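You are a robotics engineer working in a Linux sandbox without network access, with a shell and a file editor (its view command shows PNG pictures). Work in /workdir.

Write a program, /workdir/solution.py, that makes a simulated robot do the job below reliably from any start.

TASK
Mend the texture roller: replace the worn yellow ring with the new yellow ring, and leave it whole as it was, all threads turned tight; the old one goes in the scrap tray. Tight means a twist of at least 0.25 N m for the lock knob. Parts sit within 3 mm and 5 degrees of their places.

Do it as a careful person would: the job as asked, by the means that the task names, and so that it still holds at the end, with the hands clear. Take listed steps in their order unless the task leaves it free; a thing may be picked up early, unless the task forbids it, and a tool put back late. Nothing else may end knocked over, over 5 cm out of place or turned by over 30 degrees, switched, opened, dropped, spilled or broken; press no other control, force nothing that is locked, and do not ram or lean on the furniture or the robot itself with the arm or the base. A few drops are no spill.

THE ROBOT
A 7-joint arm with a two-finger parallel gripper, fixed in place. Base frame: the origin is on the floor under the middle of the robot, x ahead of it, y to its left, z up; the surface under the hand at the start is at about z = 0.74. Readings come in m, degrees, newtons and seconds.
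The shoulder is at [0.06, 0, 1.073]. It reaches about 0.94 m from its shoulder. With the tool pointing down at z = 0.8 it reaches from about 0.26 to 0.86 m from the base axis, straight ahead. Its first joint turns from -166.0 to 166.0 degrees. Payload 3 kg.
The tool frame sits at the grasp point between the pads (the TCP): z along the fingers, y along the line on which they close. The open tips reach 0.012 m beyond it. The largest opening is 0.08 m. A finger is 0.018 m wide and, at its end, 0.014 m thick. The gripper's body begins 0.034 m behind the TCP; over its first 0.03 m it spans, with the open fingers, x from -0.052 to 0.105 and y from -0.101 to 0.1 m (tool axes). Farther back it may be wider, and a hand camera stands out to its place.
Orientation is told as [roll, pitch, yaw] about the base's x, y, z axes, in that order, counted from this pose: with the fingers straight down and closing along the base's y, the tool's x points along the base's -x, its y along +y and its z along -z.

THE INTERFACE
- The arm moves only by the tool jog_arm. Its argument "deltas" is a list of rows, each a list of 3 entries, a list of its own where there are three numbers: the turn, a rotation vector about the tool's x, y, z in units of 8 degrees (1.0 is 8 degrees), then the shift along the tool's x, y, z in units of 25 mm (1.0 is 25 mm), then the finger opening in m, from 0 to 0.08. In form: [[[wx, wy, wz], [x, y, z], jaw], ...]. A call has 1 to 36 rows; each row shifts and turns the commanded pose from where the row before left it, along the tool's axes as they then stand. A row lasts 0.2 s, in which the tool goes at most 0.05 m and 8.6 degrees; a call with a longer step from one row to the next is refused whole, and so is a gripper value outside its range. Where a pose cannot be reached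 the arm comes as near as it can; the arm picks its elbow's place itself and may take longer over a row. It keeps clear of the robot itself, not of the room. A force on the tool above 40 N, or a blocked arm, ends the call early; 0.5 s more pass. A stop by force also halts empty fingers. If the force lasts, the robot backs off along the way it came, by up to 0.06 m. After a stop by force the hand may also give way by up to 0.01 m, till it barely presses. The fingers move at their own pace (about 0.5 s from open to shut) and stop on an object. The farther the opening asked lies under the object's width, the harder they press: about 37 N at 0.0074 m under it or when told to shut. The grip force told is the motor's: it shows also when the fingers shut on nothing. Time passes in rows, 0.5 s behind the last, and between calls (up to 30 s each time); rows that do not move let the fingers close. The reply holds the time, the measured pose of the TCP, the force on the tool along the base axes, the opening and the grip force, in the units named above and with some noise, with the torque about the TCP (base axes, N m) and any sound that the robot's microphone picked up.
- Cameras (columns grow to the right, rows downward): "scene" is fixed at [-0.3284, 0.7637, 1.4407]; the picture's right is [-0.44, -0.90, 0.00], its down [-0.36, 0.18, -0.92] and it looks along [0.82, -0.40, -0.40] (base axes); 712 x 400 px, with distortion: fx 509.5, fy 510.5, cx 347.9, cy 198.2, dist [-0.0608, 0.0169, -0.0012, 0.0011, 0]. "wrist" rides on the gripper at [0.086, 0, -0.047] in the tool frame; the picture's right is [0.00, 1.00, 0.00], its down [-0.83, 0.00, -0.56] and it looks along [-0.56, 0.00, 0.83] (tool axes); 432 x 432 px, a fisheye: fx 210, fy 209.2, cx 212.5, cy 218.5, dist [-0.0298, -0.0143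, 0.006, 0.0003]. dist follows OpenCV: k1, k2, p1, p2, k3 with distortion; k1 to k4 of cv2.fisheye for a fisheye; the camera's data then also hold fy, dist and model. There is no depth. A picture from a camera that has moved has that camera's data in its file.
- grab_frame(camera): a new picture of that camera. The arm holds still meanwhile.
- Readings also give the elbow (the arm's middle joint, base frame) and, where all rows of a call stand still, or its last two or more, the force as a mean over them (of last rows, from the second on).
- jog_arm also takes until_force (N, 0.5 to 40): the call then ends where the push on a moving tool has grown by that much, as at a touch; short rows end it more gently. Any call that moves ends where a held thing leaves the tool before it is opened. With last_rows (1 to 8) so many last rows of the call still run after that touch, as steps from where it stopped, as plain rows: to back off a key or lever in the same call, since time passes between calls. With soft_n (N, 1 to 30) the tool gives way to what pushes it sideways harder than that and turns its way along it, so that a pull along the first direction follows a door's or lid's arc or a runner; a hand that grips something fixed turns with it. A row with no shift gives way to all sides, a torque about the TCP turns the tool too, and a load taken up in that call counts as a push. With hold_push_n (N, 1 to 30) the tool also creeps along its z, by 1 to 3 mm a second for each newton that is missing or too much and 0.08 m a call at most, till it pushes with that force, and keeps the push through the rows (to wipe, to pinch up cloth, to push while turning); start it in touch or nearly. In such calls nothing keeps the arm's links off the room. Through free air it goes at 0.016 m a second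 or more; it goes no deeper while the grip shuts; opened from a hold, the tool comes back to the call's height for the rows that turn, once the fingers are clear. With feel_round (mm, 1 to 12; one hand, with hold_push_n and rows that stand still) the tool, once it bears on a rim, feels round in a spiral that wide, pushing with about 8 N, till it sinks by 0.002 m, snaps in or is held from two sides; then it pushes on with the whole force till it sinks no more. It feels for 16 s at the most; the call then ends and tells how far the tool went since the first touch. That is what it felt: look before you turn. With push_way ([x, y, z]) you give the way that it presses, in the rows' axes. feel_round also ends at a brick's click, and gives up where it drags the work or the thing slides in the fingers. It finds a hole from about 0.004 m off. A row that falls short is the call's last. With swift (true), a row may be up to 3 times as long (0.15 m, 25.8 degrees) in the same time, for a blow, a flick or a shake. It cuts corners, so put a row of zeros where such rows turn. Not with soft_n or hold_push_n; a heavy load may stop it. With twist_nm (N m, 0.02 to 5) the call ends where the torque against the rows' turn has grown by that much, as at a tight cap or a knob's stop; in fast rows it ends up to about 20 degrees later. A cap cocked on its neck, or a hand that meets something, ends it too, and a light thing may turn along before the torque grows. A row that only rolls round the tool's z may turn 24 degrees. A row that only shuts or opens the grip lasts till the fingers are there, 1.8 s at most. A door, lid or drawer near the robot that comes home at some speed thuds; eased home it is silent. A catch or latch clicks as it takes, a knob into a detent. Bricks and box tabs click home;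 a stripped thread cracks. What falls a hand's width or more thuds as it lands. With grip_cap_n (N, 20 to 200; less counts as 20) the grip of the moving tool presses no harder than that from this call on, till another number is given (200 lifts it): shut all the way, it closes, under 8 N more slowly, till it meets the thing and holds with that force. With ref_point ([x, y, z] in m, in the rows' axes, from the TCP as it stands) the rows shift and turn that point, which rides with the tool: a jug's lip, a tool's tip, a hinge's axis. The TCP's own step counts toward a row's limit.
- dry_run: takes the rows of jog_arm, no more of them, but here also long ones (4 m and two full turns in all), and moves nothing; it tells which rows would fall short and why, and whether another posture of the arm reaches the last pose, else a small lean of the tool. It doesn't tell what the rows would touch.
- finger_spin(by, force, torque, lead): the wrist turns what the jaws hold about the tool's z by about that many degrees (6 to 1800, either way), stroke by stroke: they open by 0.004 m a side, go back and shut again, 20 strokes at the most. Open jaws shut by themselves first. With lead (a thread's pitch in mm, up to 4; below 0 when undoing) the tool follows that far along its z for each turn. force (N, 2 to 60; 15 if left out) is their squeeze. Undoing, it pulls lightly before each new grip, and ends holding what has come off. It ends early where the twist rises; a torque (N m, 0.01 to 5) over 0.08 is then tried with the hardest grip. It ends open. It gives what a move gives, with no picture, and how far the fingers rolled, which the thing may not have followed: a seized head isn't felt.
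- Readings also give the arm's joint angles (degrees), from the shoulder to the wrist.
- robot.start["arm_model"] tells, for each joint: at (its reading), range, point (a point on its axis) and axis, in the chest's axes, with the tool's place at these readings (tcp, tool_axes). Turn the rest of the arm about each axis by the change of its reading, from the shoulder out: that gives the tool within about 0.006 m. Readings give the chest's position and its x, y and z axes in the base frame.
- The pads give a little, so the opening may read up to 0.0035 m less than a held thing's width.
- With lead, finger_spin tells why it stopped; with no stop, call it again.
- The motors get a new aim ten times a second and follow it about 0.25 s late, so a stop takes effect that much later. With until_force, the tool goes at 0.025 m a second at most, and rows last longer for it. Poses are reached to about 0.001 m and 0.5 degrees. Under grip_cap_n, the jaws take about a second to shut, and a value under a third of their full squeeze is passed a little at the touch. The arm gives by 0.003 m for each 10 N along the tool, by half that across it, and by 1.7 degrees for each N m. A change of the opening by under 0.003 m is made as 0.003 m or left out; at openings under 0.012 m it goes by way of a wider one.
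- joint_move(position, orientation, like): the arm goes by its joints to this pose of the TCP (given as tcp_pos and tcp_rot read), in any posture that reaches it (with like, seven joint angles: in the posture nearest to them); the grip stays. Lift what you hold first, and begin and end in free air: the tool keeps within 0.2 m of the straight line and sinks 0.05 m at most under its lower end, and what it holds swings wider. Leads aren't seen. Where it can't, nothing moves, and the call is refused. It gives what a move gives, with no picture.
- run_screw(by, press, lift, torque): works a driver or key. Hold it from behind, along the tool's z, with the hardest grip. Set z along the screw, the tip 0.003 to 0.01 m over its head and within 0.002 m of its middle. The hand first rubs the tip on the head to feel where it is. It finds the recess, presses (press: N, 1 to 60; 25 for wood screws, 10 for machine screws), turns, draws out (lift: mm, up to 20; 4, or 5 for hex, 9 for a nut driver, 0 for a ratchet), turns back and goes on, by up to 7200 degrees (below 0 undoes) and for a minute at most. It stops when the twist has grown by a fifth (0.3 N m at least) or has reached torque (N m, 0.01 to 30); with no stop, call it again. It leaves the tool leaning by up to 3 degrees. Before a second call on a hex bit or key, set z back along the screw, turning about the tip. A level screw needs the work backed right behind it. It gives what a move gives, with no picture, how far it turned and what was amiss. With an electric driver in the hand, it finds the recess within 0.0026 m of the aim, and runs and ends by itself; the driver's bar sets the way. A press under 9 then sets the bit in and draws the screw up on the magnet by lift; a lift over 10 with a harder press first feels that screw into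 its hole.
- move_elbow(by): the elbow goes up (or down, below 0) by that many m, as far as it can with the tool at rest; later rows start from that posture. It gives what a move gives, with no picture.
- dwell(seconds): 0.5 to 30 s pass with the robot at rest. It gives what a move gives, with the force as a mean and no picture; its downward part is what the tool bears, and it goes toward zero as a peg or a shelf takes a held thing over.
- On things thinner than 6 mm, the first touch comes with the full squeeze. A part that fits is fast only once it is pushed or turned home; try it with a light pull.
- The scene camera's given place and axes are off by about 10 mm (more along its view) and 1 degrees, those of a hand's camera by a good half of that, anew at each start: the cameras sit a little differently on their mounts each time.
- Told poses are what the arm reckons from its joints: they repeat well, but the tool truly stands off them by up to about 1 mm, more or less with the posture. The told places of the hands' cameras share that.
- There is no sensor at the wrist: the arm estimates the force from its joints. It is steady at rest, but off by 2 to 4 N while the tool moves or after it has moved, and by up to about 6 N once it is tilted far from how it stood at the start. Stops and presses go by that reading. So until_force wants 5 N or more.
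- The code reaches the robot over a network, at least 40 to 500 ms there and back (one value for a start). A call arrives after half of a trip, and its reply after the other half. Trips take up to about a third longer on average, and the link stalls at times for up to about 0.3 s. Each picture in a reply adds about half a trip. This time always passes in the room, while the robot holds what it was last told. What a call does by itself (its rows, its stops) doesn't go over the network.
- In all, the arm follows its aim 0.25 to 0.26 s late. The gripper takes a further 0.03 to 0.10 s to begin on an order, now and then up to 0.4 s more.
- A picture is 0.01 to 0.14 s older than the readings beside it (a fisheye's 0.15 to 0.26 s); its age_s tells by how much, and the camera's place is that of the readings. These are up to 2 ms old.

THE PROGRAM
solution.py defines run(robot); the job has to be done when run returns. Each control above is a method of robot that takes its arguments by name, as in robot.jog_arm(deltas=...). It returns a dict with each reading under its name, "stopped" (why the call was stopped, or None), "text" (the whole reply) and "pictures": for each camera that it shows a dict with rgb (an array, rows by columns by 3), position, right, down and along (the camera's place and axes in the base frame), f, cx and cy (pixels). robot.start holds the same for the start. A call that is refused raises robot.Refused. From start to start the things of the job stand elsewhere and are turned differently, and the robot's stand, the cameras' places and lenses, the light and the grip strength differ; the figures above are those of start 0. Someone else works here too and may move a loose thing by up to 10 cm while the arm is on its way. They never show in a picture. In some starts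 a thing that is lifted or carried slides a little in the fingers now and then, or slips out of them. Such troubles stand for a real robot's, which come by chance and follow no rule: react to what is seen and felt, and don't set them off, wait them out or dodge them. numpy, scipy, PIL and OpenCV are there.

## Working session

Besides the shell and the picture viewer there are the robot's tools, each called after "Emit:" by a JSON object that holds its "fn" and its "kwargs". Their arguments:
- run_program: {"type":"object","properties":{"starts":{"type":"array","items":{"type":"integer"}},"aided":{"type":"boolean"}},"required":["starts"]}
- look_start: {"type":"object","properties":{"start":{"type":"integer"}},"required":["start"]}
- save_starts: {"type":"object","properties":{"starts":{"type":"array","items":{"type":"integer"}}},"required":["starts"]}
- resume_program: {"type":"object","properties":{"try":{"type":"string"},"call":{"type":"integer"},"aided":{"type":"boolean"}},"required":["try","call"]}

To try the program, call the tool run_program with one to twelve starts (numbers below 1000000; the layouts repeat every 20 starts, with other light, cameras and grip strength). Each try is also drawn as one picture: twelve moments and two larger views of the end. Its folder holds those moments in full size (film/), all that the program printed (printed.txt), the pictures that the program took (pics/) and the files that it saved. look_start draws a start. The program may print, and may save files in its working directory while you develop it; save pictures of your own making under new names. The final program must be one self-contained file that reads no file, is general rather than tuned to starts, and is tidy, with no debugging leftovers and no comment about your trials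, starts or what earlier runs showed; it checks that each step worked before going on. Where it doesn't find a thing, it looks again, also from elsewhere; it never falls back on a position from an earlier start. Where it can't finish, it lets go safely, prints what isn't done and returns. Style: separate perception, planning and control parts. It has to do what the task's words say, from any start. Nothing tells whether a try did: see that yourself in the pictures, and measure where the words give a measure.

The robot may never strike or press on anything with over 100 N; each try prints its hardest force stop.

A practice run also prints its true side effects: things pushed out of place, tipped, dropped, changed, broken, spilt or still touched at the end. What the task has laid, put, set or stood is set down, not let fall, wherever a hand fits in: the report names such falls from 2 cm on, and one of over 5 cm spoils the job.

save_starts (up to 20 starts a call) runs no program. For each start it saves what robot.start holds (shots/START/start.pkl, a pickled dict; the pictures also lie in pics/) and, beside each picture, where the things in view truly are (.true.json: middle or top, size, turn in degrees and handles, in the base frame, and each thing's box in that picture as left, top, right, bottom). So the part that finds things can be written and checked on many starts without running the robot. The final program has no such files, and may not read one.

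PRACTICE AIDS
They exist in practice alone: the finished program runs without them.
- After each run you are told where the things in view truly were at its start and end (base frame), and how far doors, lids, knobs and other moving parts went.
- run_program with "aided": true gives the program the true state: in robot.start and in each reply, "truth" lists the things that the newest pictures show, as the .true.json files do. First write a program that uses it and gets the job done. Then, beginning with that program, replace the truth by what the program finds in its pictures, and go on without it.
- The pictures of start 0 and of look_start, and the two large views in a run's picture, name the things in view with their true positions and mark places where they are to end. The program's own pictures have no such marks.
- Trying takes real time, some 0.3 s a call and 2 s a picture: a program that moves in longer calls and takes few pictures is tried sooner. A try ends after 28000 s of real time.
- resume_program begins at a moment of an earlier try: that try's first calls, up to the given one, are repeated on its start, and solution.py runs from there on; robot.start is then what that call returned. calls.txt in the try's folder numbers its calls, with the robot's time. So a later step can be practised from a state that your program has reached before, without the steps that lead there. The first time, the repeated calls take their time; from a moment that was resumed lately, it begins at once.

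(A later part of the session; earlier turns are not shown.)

```bash
cd /workdir; cat src/c_calib.py src/d_find.py
```

```text
def landmarks(view):
    """Pixels and descriptors of the spots that stand out in a picture."""
    grey = np.log(view.rgb.mean(-1) + 10)
    grey = np.uint8(128 + 110 * np.tanh((grey - cv2.GaussianBlur(grey, (0, 0), 12)) / 0.35))
    mask = cv2.erode(np.uint8(view.clear), np.ones((7, 7), np.uint8))
    spots, marks = cv2.SIFT_create(1500, 3, 0.015).detectAndCompute(grey, mask)
    if len(spots) < 2:
        raise Trouble('the hand camera shows nothing')
    return np.array([s.pt for s in spots]) - 0.25, np.sqrt(marks / marks.sum(1, keepdims=True))


def triangulate(a, b, pixels_a, pixels_b):
    """Where the rays of two views meet, by how many pixels they miss, and how far off that is."""
    rays_a, rays_b, base = a.rays(pixels_a), b.rays(pixels_b), b.origin - a.origin
    normal = np.cross(rays_a, rays_b)
    square = (normal * normal).sum(-1) + 1e-12
    far_a, far_b = ((np.cross(base, rays) * normal).sum(-1) / square for rays in (rays_b, rays_a))
    miss = a.focal[0] * (normal @ base) / np.sqrt(square) / np.hypot(far_a, far_b)
    return a.origin + far_a[:, None] * rays_a, miss, np.minimum(far_a, far_b)


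def match_views(views):
    """For each pair of views, the pixels that show the same spots."""
    found, pairs = [landmarks(view) for view in views], []
    for (a, (spots_a, marks_a)), (b, (spots_b, marks_b)) in combinations(zip(views, found), 2):
        unlike = 1 - marks_a @ marks_b.T
        best, (least, second) = unlike.argmin(1), np.sort(unlike, 1)[:, :2].T
        sure = (unlike.argmin(0)[best] == np.arange(len(best))) & (least < 0.7 * second)
        pixels_a, pixels_b = spots_a[sure], spots_b[best[sure]]
        _, miss, far = triangulate(a, b, pixels_a, pixels_b)
        good = (np.abs(miss) < 9) & (far > 0.05) & (far < 0.8) & (apart(pixels_a, pixels_b) > 3)
        pairs.append((a, b, pixels_a[good], pixels_b[good]))
    return pairs


def fingertip_shift(views, mount):
    """How far the open fingertips show from where a mount puts them (camera axes), or None."""
    view = copy(views[-1])
    view.correct(mount)
    view.replace_picture(np.mean([each.rgb for each in views], 0))
    inner, outer = view.opening / 2 + 0.001, view.opening / 2 + 0.009
    corners = np.array([(.0094, inner, .0086), (.0094, outer, .0086), (.0094, outer, -.0055),
                        (-.0094, outer, -.0055), (-.0094, inner, -.0055)])
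    lines = [(a * [1, side, 1], b * [1, side, 1]) for side in (-1, 1)
             for a, b in zip(corners, corners[1:])]
    p, axes = view.tool
    points = p + np.vstack([np.linspace(a, b, 10)[1:-1] for a, b in lines]) @ axes.T
    tangents = np.repeat([unit(b - a) for a, b in lines], 8, 0) @ axes.T

    def score(rows, blur):
        return view.support(points + (rows @ view.told[1].T)[:, None], tangents,
                            np.ones(len(points)), blur)

    shift, support = climb(score, np.zeros(3), [0.002] * 3)
    return shift if support > 0.5 else None


def calibrate(views):
    """The error of the hand camera's mount, and the places of the spots seen in several views.

    The spots give the camera's turn; the fingertips, close by, pin down its place.
    """
    pairs = match_views(views)
    if sum(len(pair[2]) for pair in pairs) < 100:
        raise Trouble('the hand camera sees too little to be calibrated')

    def misses(mount):
        for view in views:
            view.correct(mount)
        return np.concatenate([triangulate(*pair)[1] for pair in pairs])

    def adjust(mount_of, guess):
        for scale in (2.0, 0.4):
            guess = least_squares(lambda x: misses(mount_of(x)), guess, loss='cauchy',
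                                  f_scale=scale, x_scale=0.003).x
        return mount_of(guess)

    mount = adjust(lambda x: x, np.zeros(6))
    shift = fingertip_shift(views, mount)
    if shift is not None:
        tips = (views[0].tool[0] - views[0].told[0]) @ views[0].told[1]
        seen = Rotation.from_rotvec(mount[3:]).inv().apply(tips + shift - mount[:3])
        mount = adjust(lambda x: np.r_[tips - Rotation.from_rotvec(x).apply(seen), x], mount[3:])
    sure = np.abs(misses(mount)) < 0.8
    return mount, np.vstack([triangulate(*pair)[0] for pair in pairs])[sure]


def find_card(spots, roller):
    """The box round the standing card that most of the raised spots lie on, or None."""
    spots = spots[(spots[:, 2] > TABLE + 0.02) & (apart(spots, roller) > 0.08)]
    if len(spots) < 30:
        return None
    trios = spots[np.random.default_rng(2).integers(len(spots), size=(400, 3))]
    normals = unit(np.cross(trios[:, 1] - trios[:, 0], trios[:, 2] - trios[:, 0]))
    near = np.abs(spots @ normals.T - (trios[:, 0] * normals).sum(1)) < 0.005
    on = spots[near[:, np.argmax(near.sum(0) * (np.abs(normals).sum(1) > 0.5))]]
    normal = np.linalg.svd(on - on.mean(0), full_matrices=False)[2][2]
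    if len(on) < 20 or abs(normal[2]) > 0.8:
        return None
    along = unit(np.cross(UP, normal))
    axes = np.stack([along, np.cross(normal, along), normal], 1)
    foot = on.mean(0) + axes[:, 1] * (TABLE - on[:, 2].mean()) / axes[2, 1]
    left, right = np.percentile((on - foot) @ along, [1, 99])
    half = max((right - left) / 2, CARD_WIDTH - (right - left) / 2) + 0.005
    return Block(foot + along * (left + right) / 2 + axes[:, 1] * CARD_HEIGHT / 2, axes,
                 np.array([half, CARD_HEIGHT / 2 + 0.01, 0.004]))



SURE = 0.25                     # the support from which an outline counts as seen
CERTAIN = 0.38                  # the same for a thin part on its edge, which looks like any line
FLAT = 8.0                      # the tilt up to which a part counts as lying flat


@dataclass
class Pose:
    """Where a part is: its middle and the direction of its bore, toward its top."""
    centre: np.ndarray
    axis: np.ndarray

    @property
    def tilt(self):
        return np.degrees(np.arccos(np.clip(self.axis[2], -1, 1)))

    @property
    def is_level(self):
        """Whether the part lies flat, either way up."""
        return not FLAT <= self.tilt <= 180 - FLAT


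def circle(axes, toward, count):
    """Radial and tangent directions round axes, beginning on the side of `toward`."""
    side = unit(np.cross(axes, toward + [1e-7, 2e-7, 0]))[:, None]
    front = np.cross(side, axes[:, None])
    angle = (np.arange(count)[:, None] + 0.5) * 2 * np.pi / count
    sine, cosine = np.sin(angle), np.cos(angle)
    return cosine * front + sine * side, cosine * side - sine * front


def disc_support(view, kind, centres, axes, blur, count=48, lobe=None):
    """How well the outline of a part shows in a picture, for rows of poses.

    lobe gives for each pose the direction of one of the rim's lobes.
    """
    toward = view.origin - centres
    slant = (unit(toward) * axes).sum(-1, keepdims=True)
    facing = np.where(slant < 0, -axes, axes)
    radial, tangent = circle(facing, toward, count)
    rim, along = kind.rim * radial, tangent
    if lobe is not None:
        angle = kind.lobes * np.arctan2(-tangent @ lobe[..., None], radial @ lobe[..., None])
        rim = rim + 0.0014 * np.cos(angle) * radial
        along = tangent - 0.0014 * kind.lobes / kind.rim * np.sin(angle) * radial
    half, step = kind.height / 2, np.array([-0.3, 0, 0.3])[:, None, None]
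    length = np.sqrt(1.001 - (tangent * unit(toward)[:, None]).sum(-1) ** 2)
    flanks, inner = [count // 4, 3 * count // 4], 0.6 * np.abs(slant)

    def drum(rim, along, radius, bottom, top):
        """Points, tangents and weights of the outline of a piece between two heights."""
        middle, rise = centres + (bottom + top) / 2 * axes, (top - bottom) * facing
        wall_shows = (radial * toward[:, None]).sum(-1) > radius
        sides = np.concatenate((middle + step * rise)[:, :, None] + rim[:, flanks], 1)
        return [(middle[:, None] + rise[:, None] / 2 + rim, along,
                 radius * length * np.where(wall_shows, inner, 1)),
                (middle[:, None] - rise[:, None] / 2 + rim, along, radius * length * wall_shows),
                (sides, np.stack([facing] * 6, 1),
                 np.tile(1 - slant ** 2, 6) * count * (top - bottom) / (6 * np.pi))]

    lines = drum(rim, along, kind.rim, kind.hub - half, half)
    lines.append(((centres + half * facing)[:, None] + kind.bore * radial[:, ::2], tangent[:, ::2],
                  kind.rim * length[:, ::2] * slant ** 2))
    if kind.hub:
        for points, tangents, weights in drum(kind.radius / 2 * radial, tangent, kind.radius / 2,
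                                              -half, kind.hub - half):
            under = (centres + (kind.hub - half) * axes)[:, None] - points
            past = (under * axes[:, None]).sum(-1) / np.where(np.abs(slant) < 0.01, 0.01, slant)
            out = np.linalg.norm(past[..., None] * unit(toward)[:, None] - under, axis=-1) > kind.rim
            lines.append((points, tangents, weights * np.where(out, 1, 1.5 * inner * (slant < 0))))
    return view.support(*(np.concatenate(each, 1) for each in zip(*lines)), blur, closed=True)


def fit_disc(views, kind, pose, shift, rise=0.0, tilt=0.0):
    """The pose near a given one that suits the pictures best, and its support."""
    sideways = circle(pose.axis[None], np.ones((1, 3)), 4)[0][0, :2]

    def axes_of(rows):
        return unit(pose.axis + rows[..., 3:5] @ sideways)

    def score(rows, blur):
        lobe = level(rows[:, 5])[:, :2] @ sideways if kind.lobes else None
        return np.mean([disc_support(view, kind, rows[:, :3], axes_of(rows), blur, lobe=lobe)
                        for view in views], 0)

    turns = np.arange(3) * 120 / kind.lobes if kind.lobes else [0]
    best, support = max((climb(score, np.r_[pose.centre, 0, 0, turn],
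                               [shift, shift, rise, tilt, tilt, 6 * (kind.lobes > 0)])
                         for turn in turns), key=lambda fit: fit[1])
    return Pose(best[:3], kind.upward(axes_of(best))), support


def colours_at(view, kind, pose):
    """The colours in sight on a part, and those round it."""
    toward = unit(view.origin - pose.centre)
    slant, radial = toward @ pose.axis, circle(pose.axis[None], toward[None], 24)[0]
    if abs(slant) > 0.5:
        radii = kind.bore + np.array([0.35, 0.65])[:, None, None] * (kind.rim - kind.bore)
        surface = np.sign(slant) * kind.height / 2 * pose.axis + radii * radial
    else:
        heights = np.linspace(-0.15, 0.3, 4)[:, None, None] * kind.height
        surface = heights * pose.axis + kind.rim * radial[:, np.arange(-4, 4)]
    halo = (kind.radius + 0.01) * circle(toward[None], np.ones((1, 3)), 24)[0]
    return [rgb[seen] for rgb, seen in (view.sample(pose.centre + at) for at in (surface, halo))]


def looks_like(view, kind, pose):
    """Whether the colours at a pose are those of a sort of part."""
    surface, around = colours_at(view, kind, pose)
    if len(surface) < 16 or len(around) < 6:
        return False
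    hues = {hue: likeness(surface, hue).mean() for hue in HUES}
    red, _, blue = np.median(surface, 0)
    if kind.colour in HUES:
        sheen = {YELLOW: blue < 0.34 * red, WORN: blue > 0.22 * red}.get(kind, True)
        return sheen and hues[kind.colour] > 0.4 and hues[kind.colour] == max(hues.values())
    brightness = np.median(surface.mean(-1)) / (np.median(around.mean(-1)) + 1)
    shade = {'black': brightness < 1.0, 'pale': brightness > 0.8}.get(kind.colour, True)
    return shade and max(hues.values()) < 0.3


def every_axis(kind, anyhow=True):
    """Directions, some 20 degrees apart, that the bore of a part may have: lying anyhow or flat."""
    axes = []
    for tilt in np.radians(np.arange(0, 181 if kind.hub else 91, 22.5 if anyhow else 180)):
        headings = np.linspace(0, 360, max(round(18 * np.sin(tilt)), 1), endpoint=False)
        axes.extend(np.sin(tilt) * level(headings) + np.cos(tilt) * UP)
    return axes


def busy_places(view, kind, centre, half):
    """The places in a square of the table where a picture shows edges, and the part's hue."""
    step = 0.0035
    places = level_grid(at_height(centre, TABLE), half, step)
    rgb, seen = view.sample(places + kind.height / 2 * UP)
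    shade = cv2.GaussianBlur(np.log(np.abs(rgb) + 15), (0, 0), 0.8)
    slope = np.hypot(*np.gradient(shade, axis=(0, 1))).max(-1)
    window = (int(2 * kind.radius / step) | 1,) * 2
    busy = seen & (cv2.blur(slope, window) > 0.022)
    if kind.colour in HUES:
        busy &= cv2.blur(likeness(rgb, kind.colour), window) > 0.08
    return places[busy]


def resting_guesses(views, kind, places, axes, count):
    """The likeliest poses of a part that rests on one of some places, along one of some axes."""
    if not len(places):
        return []
    guesses, blur = [], 1.5 if views[0].origin[2] > places[0, 2] + 0.26 else 2.5
    for axis in axes:
        centres = places + kind.clearance(axis) * UP
        scores = np.mean([np.concatenate([
            disc_support(view, kind, some, np.tile(axis, (len(some), 1)), blur, 20)
            for some in np.array_split(centres, len(centres) // 2000 + 1)]) for view in views], 0)
        for _ in range(count // len(axes) + 1):
            best = np.argmax(scores)
            guesses.append((scores[best], Pose(centres[best], axis)))
            scores[apart(centres, centres[best]) < 0.02] = 0
    guesses.sort(key=lambda guess: -guess[0])
    return [pose for score, pose in guesses[:count] if score > 0.08]


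def blend(expected, seen, eye):
    """The likeliest middle of a held part, from where it was gripped and where it shows.

    A part slides mostly downward, and a picture tells least along the line of sight.
    """
    ray, slide = unit(seen - eye), np.diag([0.002, 0.002, 0.008]) ** 2
    blur = 0.0005 ** 2 * np.eye(3) + 0.004 ** 2 * np.outer(ray, ray)
    return expected + slide @ np.linalg.solve(slide + blur, seen - expected)


def find_stud(view, axis):
    """The spindle's place as the end of its stud shows it, if it does; else as it was given."""
    radial, tangent = circle(UP[None], np.ones((1, 3)), 32)

    def score(rows, blur):
        return view.support(rows[:, None] + STUD_FACE * radial, tangent, np.ones(32), blur)

    best, support = climb(score, at_height(axis, TABLE + STUD_TOP), [0.0012, 0.0012, 0])
    return at_height(best, TABLE) if support > 0.35 and apart(best, axis) < 0.004 else axis


def fit_rectangle(views, centre, half, shift):
    """The middle, heading and support of a level rectangle that shows near a place."""
    spans = np.linspace(-0.8, 0.8, 14)
    flat = np.array([(side * half[0], s * half[1]) for side in (-1, 1) for s in spans]
                    + [(s * half[0], side * half[1]) for side in (-1, 1) for s in spans])
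    runs = np.repeat([90, 0], len(flat) // 2)

    def score(rows, blur):
        turn = rows[:, 3:]
        rim = rows[:, None, :3] + flat[:, :1] * level(turn) + flat[:, 1:] * level(turn + 90)
        return np.mean([view.support(rim, level(turn + runs), np.ones(len(flat)), blur)
                        for view in views], 0)

    best, support = max((climb(score, np.r_[centre, turn], [shift, shift, 0, 8])
                         for turn in range(0, 90 if half[0] == half[1] else 180, 30)),
                        key=lambda fit: fit[1])
    return best[:3], best[3], support


def find_plate(views, axis):
    """The boxes round the roller's base plate and its lugs; a round one if it is not seen."""
    _, heading, support = fit_rectangle(views, axis + PLATE_HEIGHT * UP, PLATE_HALF, 0.0005)
    if support < 0.17:
        return [Post(axis, LUGS_HALF[0], TABLE + PLATE_HEIGHT)]
    return [Block.standing(axis, heading, np.add(half, 0.0015), PLATE_HEIGHT)
            for half in (PLATE_HALF, LUGS_HALF)]


@dataclass
class Tray:
    centre: np.ndarray
    heading: float

    def walls(self):
        return [Block.standing(self.centre + (TRAY_HALF - 0.002) * level(turn), turn,
                               (0.003, TRAY_HALF), TRAY_HEIGHT)
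                for turn in self.heading + np.arange(0, 360, 90)]

    def holds(self, pose):
        inside = np.abs(level(self.heading + np.array([0, 90])) @ (pose.centre - self.centre))
        return inside.max() < TRAY_HALF - 0.01


def find_tray(views, centre, half):
    """The red tray within a square round a place, or None."""
    step = 0.004
    places = level_grid(at_height(centre, TABLE + TRAY_HEIGHT / 2), half + TRAY_HALF, step)
    samples = [view.sample(places) for view in views]
    red = sum(likeness(rgb, 'red') * seen for rgb, seen in samples) / np.maximum(
        sum(seen for _, seen in samples), 1)
    cover = cv2.blur(np.float32(red), (int(1.9 * TRAY_HALF / step) | 1,) * 2)
    index = np.unravel_index(np.argmax(cover), cover.shape)
    if cover[index] < 0.4:
        return None
    middle, heading, support = fit_rectangle(
        views, at_height(places[index], TABLE + TRAY_HEIGHT), (TRAY_HALF, TRAY_HALF), 0.005)
    return Tray(at_height(middle, TABLE), heading) if support > 0.2 else None


def bare_table(views, centre, half):
    """Places round the roller, with the room that the bare table leaves round each.

    The table is the plain area that joins the roller's foot in most of the pictures.
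    """
    step = 0.004
    places = level_grid(at_height(centre, TABLE), half, step)
    near = np.abs(apart(places, centre) - 0.12) < 0.03
    votes, voters = np.zeros((2,) + near.shape)
    for view in views:
        rgb, seen = view.sample(places)
        shade = cv2.GaussianBlur(np.log(np.abs(rgb) + 15), (0, 0), 0.8)
        slope = np.hypot(*np.gradient(shade, axis=(0, 1))).max(-1)
        count, areas = cv2.connectedComponents(np.uint8(seen & (slope < 0.045)), connectivity=4)
        sizes = np.bincount(areas[near], minlength=count)
        votes += (areas > 0) & (sizes[areas] > 0.1 * near.sum())
        voters += seen
    covered = np.uint8((votes < 2) | (votes < 0.4 * voters))
    _, marks, sizes, _ = cv2.connectedComponentsWithStats(covered)
    bare = np.pad(np.uint8((marks == 0) | (sizes[marks, cv2.CC_STAT_AREA] < 8)), 1)
    return places, cv2.distanceTransform(bare, cv2.DIST_L2, 5)[1:-1, 1:-1] * step


@dataclass(eq=False)
class Part:
    """A part of the roller. Only a loose one has a pose, and that only while it is known."""
    name: str
    kind: Kind
    pose: Pose = None
    trace: np.ndarray = None    # where it went missing


class Bench:
    """What is known of the table and the things on it, kept up from the pictures."""

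    def __init__(self, views, spots, roller):
        over = [v for v in views if v.tool[1][2, 2] < -0.99 and apart(v.tool[0], roller) < 0.05]
        seats = level_grid(at_height(roller, TABLE + SEATS[-2]), 0.03, 0.002).reshape(-1, 3)
        fits = [fit_disc(over, KNOB, guess, 0.002, 0.001)
                for guess in resting_guesses(over, KNOB, seats, [UP], 2)]
        knob, support = max(fits, key=lambda fit: fit[1], default=(None, 0))
        if support < SURE:
            raise Trouble('the lock knob is not to be seen on the roller')
        self.axis = at_height(knob.centre, TABLE)
        card = find_card(spots, self.axis)
        self.fixed = find_plate(views, self.axis) + ([] if card is None else [card])
        self.places, self.room = bare_table(views, self.axis, 0.4)
        self.tray = find_tray(views, self.axis, 0.5)
        self.stack = [Part(name, kind) for name, kind in BUILD]
        self.worn = next(part for part in self.stack if part.kind == WORN)
        self.new = Part('new yellow ring', YELLOW, trace=self.axis)
        self.wanted = [self.new if part is self.worn else part for part in self.stack]
        self.loose = [self.new]
        for view in views[::-1]:
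            if self.find_flat(view, self.new, self.axis, 0.4):
                break

    def seat(self, kind, index):
        """The pose of a part that sits on the spindle at a place in the stack."""
        return Pose(self.axis + (SEATS[index] + kind.height / 2) * UP, UP)

    def others(self, but):
        return [part for part in self.loose if part is not but and part.pose is not None]

    def obstacles(self, but=None):
        stack = [part for part in self.stack if part is not but]
        tops = {part.kind.radius: TABLE + top for part, top in zip(stack, SEATS[1:])}
        tops[SHAFT_RADIUS] = TABLE + STUD_TOP
        things = self.fixed + [Post(self.axis, radius, top) for radius, top in tops.items()]
        things += [Post(part.pose.centre, part.kind.radius,
                        part.pose.centre[2] + part.kind.clearance(-part.pose.axis))
                   for part in self.others(but)]
        return things + ([] if self.tray is None else self.tray.walls())

    def take_away(self, part):
        """Forget where a part was."""
        for group in (self.stack, self.loose):
            if part in group:
                group.remove(part)
        part.pose = None

    def reserve(self, spot):
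        """Keep a spot of the table from being chosen again."""
        self.room[apart(self.places, spot) < 0.015] = 0

    def lies_well(self, part):
        """Whether a loose part lies flat and upright on the table; the worn one also in the tray."""
        pose = part.pose
        return (pose.tilt < FLAT and pose.centre[2] < TABLE + part.kind.height / 2 + 0.007
                and (part is self.worn or not self.tray.holds(pose)))

    def in_sight(self, eye, points, but=None):
        """Which places can be seen from an eye well above them, with nothing known in the way."""
        toward = unit(eye - points)
        rays = np.linspace(points + 0.03 * toward, eye, 48)
        gaps = [thing.distance(rays).min(0) for thing in self.obstacles(but)]
        return (toward[..., 2] > 0.45) & (np.min(gaps, 0) > 0.003)

    def spot_part(self, view, part, centre, half, anyhow=False):
        """Poses, the likeliest first, at which a picture shows a part round a place.

        The part is taken to lie flat, or else anyhow. A missing one may also be on the spindle.
        """
        kind = part.kind
        places = busy_places(view, kind, centre, half)
        places = places[self.is_unclaimed(places + kind.height / 2 * UP, part)]
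        places = places[self.in_sight(view.origin, places + kind.height * UP, part)]
        guesses = resting_guesses([view], kind, places, every_axis(kind, anyhow), 8)
        if part.pose is None and apart(self.axis, centre) < half:
            guesses += [Pose(self.axis + (height + kind.height / 2) * UP, UP)
                        for height in np.arange(SEATS[len(self.stack)], STUD_TOP + 0.008, 0.009)]
        fits = [fit_disc([view], kind, guess, 0.002, 0.002 * anyhow, 0.1 * anyhow)
                for guess in guesses]
        fits.sort(key=lambda fit: 0.4 * apart(fit[0].centre, centre) - fit[1])
        return [pose for pose, support in fits if support > SURE and looks_like(view, kind, pose)
                and self.is_unclaimed(pose.centre, part)]

    def is_unclaimed(self, middles, part):
        """Which places for a part's middle are clear of the stack and the other known parts."""
        clear = (apart(middles, self.axis) > 0.025) | (middles[..., 2] > TABLE + SEATS[len(self.stack)])
        for other in self.others(part):
            clear = clear & (np.linalg.norm(middles - other.pose.centre, axis=-1) > 0.012)
        return clear

    def find_flat(self, view, part, centre, half):
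        """Search a square of the table for a part that lies flat; return whether it is there."""
        poses = self.spot_part(view, part, centre, half)
        if poses:
            part.pose = poses[0]
        return bool(poses)

    def pin_down(self, views, part, guess):
        """Measure a part, however it lies, in pictures from several sides; return if it is there."""
        kind = part.kind
        places = level_grid(at_height(guess.centre, TABLE), 0.021, 0.003).reshape(-1, 3)
        guesses = [guess] + resting_guesses(views, kind, places, every_axis(kind), 4 + kind.lobes)
        fits = [fit_disc(views, kind, each, 0.003, 0.004, 0.12) for each in guesses]
        pose, support = max(fits, key=lambda fit: fit[1])
        if kind.hub:
            fits.append(fit_disc(views, kind, Pose(pose.centre, -pose.axis), 0.002, 0.003, 0.1))
            pose, support = max(fits, key=lambda fit: fit[1])
        if (support < (CERTAIN if kind.is_thin and not pose.is_level else SURE)
                or 2 * sum(looks_like(view, kind, pose) for view in views) < len(views)
                or pose.centre[2] < TABLE + kind.clearance(pose.axis) - 0.006
                or not self.is_unclaimed(pose.centre, part)):
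            return False
        if pose.is_level:
            pose.axis = np.sign(pose.axis[2]) * UP
        lowest = TABLE + kind.clearance(pose.axis)
        if pose.centre[2] < lowest + 0.002:
            pose.centre[2] = lowest
        part.pose = pose
        if kind == KNOB and pose.tilt < FLAT and apart(pose.centre, self.axis) < 0.005:
            self.take_away(part)
            self.stack.append(part)
        return True

    def confirm(self, view, part):
        """Whether a picture shows a loose part where it is thought to be.

        A picture from close by or from steeply above also measures it anew.
        """
        pose, support = fit_disc([view], part.kind, part.pose, 0.002)
        is_close = np.linalg.norm(view.origin - pose.centre) < 0.17
        if part.kind.hub and is_close:
            turned, better = fit_disc([view], part.kind, Pose(pose.centre, -pose.axis), 0.002)
            if better > support + 0.08:
                pose, support = turned, better
        if support < SURE or not looks_like(view, part.kind, pose):
            return False
        if is_close or unit(view.origin - pose.centre)[2] > 0.7:
            part.pose = pose
        return True

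    def refresh(self, view, but=None):
        """Follow the loose things that somebody has pushed aside."""
        for part in self.others(but):
            centre = part.pose.centre
            if (part.pose.tilt < FLAT and view.sample(centre[None, None])[1].all()
                    and self.in_sight(view.origin, centre, part) and not self.confirm(view, part)):
                seen = first(self.spot_part(view, part, centre, 0.13))
                if seen is not None and apart(seen.centre, centre) > 0.015:
                    part.pose = Pose(seen.centre, UP)

    def knob_is_home(self, views):
        """Whether pictures from several sides show the knob level and all the way down."""
        seat = self.seat(KNOB, len(BUILD) - 1)
        pose, support = fit_disc(views, KNOB, seat, 0.001, 0.003)
        return support > 0.2 and pose.centre[2] < seat.centre[2] + 0.003
```

```bash
cd /workdir; ls runs | tail -15; cat dev/ed.py; cat dev/lt.sh; tail -32 runs/037_start452/log.txt | cut -c1-230; echo; tail -22 runs/037_start444/log.txt | cut -c1-230; echo; tail -22 runs/035_start400/log.txt | cut -c1-230
```

```text
036_start411
036_start412
036_start414
036_start416
036_start417
036_start420
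036_start430
037_start442
037_start444
037_start446
037_start448
037_start449
037_start452
037_start454
037_start458

def edit(path, pairs):
    path='/workdir/src/'+path
    s=open(path).read()
    for a,b in pairs:
        if isinstance(a,tuple):
            assert s.count(a[0])==1,(path,a,s.count(a[0]))
            i=s.index(a[0]); j=s.index(a[1],i) if a[1] else len(s)
            s=s[:i]+b+s[j:]
        else:
            assert s.count(a)==1,(path,a,s.count(a)); s=s.replace(a,b)
    open(path,'w').write(s)
#!/bin/bash
# lt.sh run pattern before after [width]: log round the first line with a pattern
L=$(grep -n "$2" /workdir/runs/$1/log.txt | head -1 | cut -d: -f1)
sed -n "$((L-$3)),$((L+$4))p" /workdir/runs/$1/log.txt | sed "s/mean force: \[[^]]*\]//; s/the force on the tool changed by as much as was asked[^|]*/FORCE/; s/jog_ar //; s/{'until_force': \([0-9]*\)}/uf\1/; s/, /,/g" | grep -v "^-- call" | cut -c1-${5:-190}
     fit_disc pin_down black 0.49 moved [-3.3 -2.7 -2.4] tilt 179.0 lock knob err [-0.2 -0.   0.5] tilt 180 (7s)
     fit_disc pin_down black 0.44 moved [-0.   0.2 -5.4] tilt 2.6 lock knob err [-0.2  0.2 -4.8] tilt 180 (6s)
     pin_down lock knob True [ 0.4528 -0.466   0.7545] tilt 180 lock knob err [-0.2 -0.   0.5] tilt 180 (76s)
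-- call 52
## lay the lock knob straight
     plan first NONE
     plan first NONE
##   trouble: the lock knob is out of reach
-- call 52
## lay the lock knob straight
     plan first NONE
     plan first NONE
##   trouble: the lock knob is out of reach
-- call 52
## lay the lock knob straight
     plan first NONE
     plan first NONE
##   trouble: the lock knob is out of reach
-- call 52
## lay the lock knob straight
     plan first NONE
     plan first NONE
##   trouble: the lock knob is out of reach
-- call 52
## lay the lock knob straight
     plan first NONE
     plan first NONE
##   trouble: the lock knob is out of reach
-- call 52
53 jog_ar 4  t347 [0.4244, -0.3824, 0.9399] [-0.2, 35.0, 70.1] F [-3.2, 0.0, -0.1] w 0.0798   
54 jog_ar 2  t348 [0.4243, -0.3823, 0.9893] [-0.1, 35.0, 70.2] F [-1.4, -1.2, -0.9] w 0.0798   
## not done: lay the lock knob straight

-- call 240
## put on the middle spacer
     plan grip NONE
     plan first NONE
     plan first NONE
##   trouble: the middle spacer is out of reach
-- call 240
## put on the middle spacer
     plan grip NONE
     plan first NONE
     plan first NONE
##   trouble: the middle spacer is out of reach
-- call 240
## put on the middle spacer
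     plan grip NONE
     plan first NONE
     plan first NONE
##   trouble: the middle spacer is out of reach
-- call 240
241 jog_ar 4  t747 [0.2602, -0.4452, 0.9392] [0.2, 35.1, 75.4] F [0.3, -2.0, -2.1] w 0.0797   
242 jog_ar 2  t748 [0.2608, -0.4454, 0.9897] [0.1, 35.1, 75.4] F [-1.1, -2.5, -0.4] w 0.0797   
## not done: put on the middle spacer

-- call 165
## put on the new yellow ring
     plan grip NONE
     plan first NONE
     plan first NONE
##   trouble: the new yellow ring is out of reach
-- call 165
## put on the new yellow ring
     plan grip NONE
     plan first NONE
     plan first NONE
##   trouble: the new yellow ring is out of reach
-- call 165
## put on the new yellow ring
     plan grip NONE
     plan first NONE
     plan first NONE
##   trouble: the new yellow ring is out of reach
-- call 165
166 jog_ar 4  t562 [0.7863, 0.3674, 0.9398] [0.0, 34.6, 171.3] F [1.3, 1.2, -1.6] w 0.0789   
167 jog_ar 2  t563 [0.7865, 0.3676, 0.9904] [-0.1, 34.7, 171.2] F [2.1, 0.9, -1.4] w 0.0789   
## not done: put on the new yellow ring
```

```bash
cd /workdir; ls runs/035_start400 | head -50 | tr '\n' ' '; echo; grep -n "new yellow\|yellow" runs/035_start400/log.txt | cut -c1-200 | head -30; cat dev/showv.py; cat dev/drv_probe.py | head -40
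```

```text
bench.pkl calls.txt film film.png log.txt pics printed.txt solution.py v003.pkl v006.pkl v009.pkl v012.pkl v015.pkl v018.pkl v021.pkl v032.pkl v039.pkl v046.pkl v053.pkl v061.pkl v068.pkl v075.pkl v082.pkl v090.pkl v097.pkl v105.pkl v112.pkl v120.pkl v127.pkl v134.pkl v144.pkl v155.pkl v158.pkl v161.pkl v165.pkl 
28:     spot_part new yellow ring: ['[0.8657 0.3502 0.75  ] tilt 0 new yellow ring err [0.7 0.2 0. ] tilt 0'] 
216:## take off the worn yellow ring
249:     fit_disc look_at_hold yellow 0.61 moved [-0.2  0.2 -0.1] tilt 2.2 worn yellow ring err [ 0.7 -0.5  0.4] tilt 1 
250:     blend [-1.1  0.2  1. ] worn yellow ring err [ 1.  -0.7  0.9] tilt 1 
255:## put the worn yellow ring in the scrap tray
286:     fit_disc look_at_hold yellow 0.60 moved [ 0.1 -0.1 -0.1] tilt 0.5 worn yellow ring err [ 0.2  0.  -0.6] tilt 0 
287:     blend [-0.  -0.4  0.5] worn yellow ring err [-0.1  1.1  0.1] tilt 0 
294:## put on the new yellow ring
310:##   trouble: the fingers did not close on the new yellow ring
312:## look for the new yellow ring
318:     spot_part new yellow ring: ['[0.9215 0.3476 0.75  ] tilt 0 new yellow ring err [ 0.5 -0.4  0. ] tilt 0'] (3s)
329:     fit_disc pin_down yellow 0.69 moved [ 0.3 -0.7  0.3] tilt 1.1 new yellow ring err [ 0.7 -1.1  0.3] tilt 0 
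330:     fit_disc pin_down yellow 0.69 moved [ 0.3 -0.7  0.3] tilt 1.1 new yellow ring err [ 0.7 -1.1  0.3] tilt 0 
331:     fit_disc pin_down yellow 0.69 moved [ 3.2 -0.7 -9.4] tilt 1.3 new yellow ring err [ 0.7 -1.1  0.4] tilt 0 
332:     fit_disc pin_down yellow 0.69 moved [ 3.3 -0.7 -9.4] tilt 1.1 new yellow ring err [ 0.7 -1.1  0.3] tilt 0 
333:     fit_disc pin_down yellow 0.69 moved [ 0.3 -0.7 -9.6] tilt 1.2 new yellow ring err [ 0.8 -1.1  0.2] tilt 0 
334:     pin_down new yellow ring True [0.9218 0.3469 0.75  ] tilt 0 new yellow ring err [ 0.8 -1.1  0. ] tilt 0 (6s)
336:## put on the new yellow ring
340:##   trouble: the new yellow ring is out of reach
342:## put on the new yellow ring
346:##   trouble: the new yellow ring is out of reach
348:## put on the new yellow ring
352:##   trouble: the new yellow ring is out of reach
354:## put on the new yellow ring
358:##   trouble: the new yellow ring is out of reach
362:## not done: put on the new yellow ring
exec(open('/workdir/dev/load.py').read())
def vload(run,n):
    d,t,h=pickle.load(open(f'/workdir/runs/{run}/v{n:03d}.pkl','rb'))
    v=View.__new__(View); v.__dict__.update(d); v.rgb=v.rgb.astype(np.float32); v.clear=v.clear.astype(np.float32); v._edges={}
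    return v,t,h
def crop(v,c=None,half=70,scale=4):
    im=np.uint8(v.rgb)
    if c is None: return cv2.resize(im,None,fx=half*2*scale/432,fy=half*2*scale/432,interpolation=cv2.INTER_CUBIC)
    u=np.int32(v.project(np.array(c,float))); im=np.pad(im,((half,half),(half,half),(0,0)))
    u=np.clip(u,0,431)
    return cv2.resize(im[u[1]:u[1]+2*half,u[0]:u[0]+2*half],None,fx=scale,fy=scale,interpolation=cv2.INTER_CUBIC)
def sheet(ims,cols=3,out='/workdir/view/z.png'):
    while len(ims)%cols: ims.append(np.zeros_like(ims[0]))
    cv2.imwrite(out,np.vstack([np.hstack(ims[i:i+cols]) for i in range(0,len(ims),cols)])[...,::-1])
if __name__=='__main__' and len(sys.argv)>2:
    sheet([crop(vload(sys.argv[1],int(n))[0],None,54,4) for n in sys.argv[2:]],min(3,len(sys.argv)-2))

def run(robot):
    arm=Arm.__new__(Arm); arm.robot,arm.reading=robot,robot.start; arm.aim=arm.p,arm.axes; arm.jaw=0.07; arm.held_width=0
    def say(tag):
        r=arm.reading; print(tag,r['t'],r['tcp_pos'],r['tcp_rot'],r['joint angles'],(r.get('stopped') or '')[:60])
    say('start')
    arm.slide(arm.p+0.08*UP); say('up')
    for like,p,rot in (([58,25,0,103,0,52,-32],[0.40,0.54,1.02],[0,0,90]),):
        try: arm.call('joint_move',position=p,orientation=rot,like=like); say('jm')
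        except Trouble as e: print(e)
```

```bash
cd /workdir; ls runs/037_start452/ | tr '\n' ' '; ls runs/037_start444/ | tail -12 | tr '\n' ' '; cat dev/fake.py
```

```text
bench.pkl calls.txt film film.png log.txt pics printed.txt solution.py v003.pkl v006.pkl v009.pkl v012.pkl v015.pkl v018.pkl v021.pkl v041.pkl v044.pkl v048.pkl v052.pkl v183.pkl v192.pkl v195.pkl v199.pkl v203.pkl v207.pkl v212.pkl v220.pkl v229.pkl v232.pkl v236.pkl v240.pkl """kinematics-only dry run of the job, perception replaced by belief"""
exec(open('/workdir/dev/load.py').read())
import time
class Fake:
    class Refused(Exception): pass
    def __init__(s,i):
        s.start=dict(start(i)); s.k=Kinematics(s.start); s.q=np.radians(s.start['joint angles']); s.w=0.08; s.job=None; s.swings=0; s.high=0; s.n=0
        s.start.update(s.read())
    def read(s,stopped=None):
        p,A=(x[0] for x in s.k.forward(s.q[None])[:2])
        return {'tcp_pos':p.tolist(),'tcp_rot':reading_from_axes(A).tolist(),'joint angles':np.degrees(s.q).tolist(),'width':s.w,'stopped':stopped}
    def jog_arm(s,deltas,until_force=None,feel_round=None,grip_cap_n=None,**k):
        s.n+=1; j=s.job
        if feel_round: return s.read('it sank')
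        p,A=(x[0] for x in s.k.forward(s.q[None])[:2])
        for w,d,jaw in deltas:
            assert np.linalg.norm(d)<=2 and np.linalg.norm(w)<=1.075
            p=p+A@np.array(d)*0.025; A=A@Rotation.from_rotvec(np.radians(np.array(w)*8)).as_matrix()
            q,ok=s.k.solve(s.q[None],p,A)
            if not ok[0]: return s.read('short')
            s.q=q[0]
            if jaw>0.03: s.w=jaw
            if j.hold is not None:
                under=j.hold.pose(p,A).centre[2]-j.hold.part.kind.clearance(A@j.hold.axis)-TABLE; on=apart(p,j.bench.axis)<0.03
                if under>0.09 and not (on and under<STUD_TOP): s.high+=0.2
                floor=(min(SEATS[len(j.bench.stack)],1) if j.hold.part.kind!=KNOB else STUD_TOP-0.003) if on else 0
                if until_force==6 and under<floor: return s.read('force')
        if grip_cap_n: s.w=s.want
        return s.read()
    def joint_move(s,position,like,orientation):
        s.q=np.radians(like); s.swings+=100 if s.job.hold else 1; return s.read()
    def dwell(s,seconds): return s.read()
    def finger_spin(s,by,**k):
        s.w=0.04 if by<0 else 0.06
        if by<0: s.q=s.k.solve(s.q[None],*(x[0]+d for x,d in zip(s.k.forward(s.q[None])[:2],(0.013*UP,0))))[0][0]
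        return s.read('come off' if by<0 else 'torque asked for')
Arm.picture=lambda self,c='wrist':type('V',(),{'tool':(self.p,self.axes)})
Skills.look_at_hold=lambda self:self.arm.picture()
Bench.refresh=lambda *a:None; Bench.confirm=lambda *a:True
find_stud=lambda v,a:a
find_tray=lambda v,c,h:JOB.bench.tray
Arm.is_held_down=lambda s:True
Job.inspect=lambda self:setattr(self,'inspected',True)
_close=Skills.close_on
def close_on(self,part,pose): self.arm.robot.want=Hold.of(part,pose,self.arm.p,self.arm.axes).width-0.001; return _close(self,part,pose)
Skills.close_on=close_on
_print=print
def print(*a):
    if 'trouble' in str(a) or V: _print(*a)
V='-v' in sys.argv
def load_bench(f):
    d=pickle.load(open(f,'rb'))
    if not isinstance(d,dict): return d
    b=Bench.__new__(Bench); b.axis=d['axis']; b.fixed=[globals()[n](**k) for n,k in d['fixed']]; b.places=d['places']; b.room=d['room']
    b.tray=Tray(**d['tray']); b.stack=[Part(n,k) for n,k in BUILD]; b.worn=b.stack[2]; b.new=Part('new yellow ring',YELLOW,Pose(**d['new']))
    b.wanted=[b.new if p is b.worn else p for p in b.stack]; b.loose=[b.new]; return b
def make(x):
    f=f'/workdir/dev/bench{x}.pkl' if x.isdigit() else f'/workdir/runs/{x}/bench.pkl'; i=int(x.split('start')[-1])%20
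    global JOB
    r=Fake(i); JOB=r.job=Job(r); JOB.bench=load_bench(f); JOB.tactics=Tactics(JOB.planner,JOB.bench); return r
if __name__=='__main__':
  for x in [x for x in sys.argv[1:] if x!='-v']:
    t=time.time(); r=make(x)
    _print(x,JOB.work(),'swings',r.swings,'high %.1f s'%r.high,'calls',r.n,'%.0fs'%(time.time()-t))
```

```bash
cd /workdir; sed -n 294,312p runs/035_start400/log.txt | cut -c1-260; python3 dev/showv.py 035_start400 144 155 165; cp view/z.png view/z1.png; python3 dev/showv.py 037_start452 44 48 52; cp view/z.png view/z2.png; python3 dev/showv.py 037_start444 232 236 240; python3 -c "
import cv2,numpy as np
cv2.imwrite('/workdir/view/z.png',np.vstack([cv2.imread('/workdir/view/'+f) for f in ('z1.png','z2.png','z.png')]))"
```

```text
## put on the new yellow ring
     plan grip [ 0. 46.] cost 6.40 [0.863 0.35  0.759] [  30.   83.  -15.   44.  -33.   16. -118.]
     plan first [21.38  36.678  0.   ] cost 1.36 [0.864 0.349 0.759] [  26.   82.   -5.   44.    5.   17. -179.]
     plan first [21.909 36.064  0.   ] cost 1.36 [0.864 0.349 0.759] [  26.   83.   -5.   43.    6.   18. -180.]
139 jog_ar 7  t505 [0.61, 0.4296, 0.9392] [-0.2, -0.2, -75.4] F [0.2, -0.8, -1.7] w 0.0695   
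140 jog_ar 2  t507 [0.6097, 0.4294, 0.979] [-0.2, -0.2, -75.5] F [-0.5, -0.2, -2.1] w 0.0795   
141 joint_ 0  t514 [0.7479, 0.2991, 0.9804] [0.0, 0.1, -158.0] F [-0.3, 2.1, -1.2] w 0.0795   [  26.   42.   -4.   69.    3.   68. -180.]
142 jog_ar 11  t517 [0.8639, 0.3486, 0.8189] [0.0, 35.9, -158.0] F [2.0, 2.1, -0.9] w 0.0795   
144 PICTURE [  25.   71.   -3.   55.    2.   18. -179.]
145 jog_ar 15 {'until_force': 6} t522 [0.8631, 0.3482, 0.7586] [0.0, 35.9, -158.0] F [1.9, 2.2, 0.7] w 0.0795   
146 jog_ar 1  t523 [0.8634, 0.3495, 0.7587] [0.0, 35.9, -158.0] F [1.9, 1.9, 0.0] w 0.0795   
147 jog_ar 1 {'grip_cap_n': 40} t524 [0.8634, 0.3495, 0.759] [0.0, 35.9, -158.0] F [1.8, 1.8, 0.1] w 0.0  mean force: [1.92, 1.84, 0.13] 
148 jog_ar 1  t526 [0.8634, 0.3495, 0.759] [0.0, 35.9, -158.0] F [1.9, 1.8, 0.1] w 0.0787  mean force: [1.9, 1.82, 0.13] 
149 jog_ar 1  t526 [0.8635, 0.3494, 0.7616] [-0.2, 36.3, -158.5] F [1.7, 2.2, -0.8] w 0.0787   
150 jog_ar 1 {'grip_cap_n': 40} t527 [0.8635, 0.3491, 0.7612] [-0.2, 36.3, -158.5] F [1.9, 2.6, -0.5] w 0.0  mean force: [1.84, 2.48, -0.62] 
151 jog_ar 1  t529 [0.8635, 0.3491, 0.7612] [-0.2, 36.3, -158.5] F [1.9, 2.7, -0.4] w 0.0789  mean force: [1.99, 2.64, -0.41] 
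##   trouble: the fingers did not close on the new yellow ring
-- call 151
## look for the new yellow ring
```

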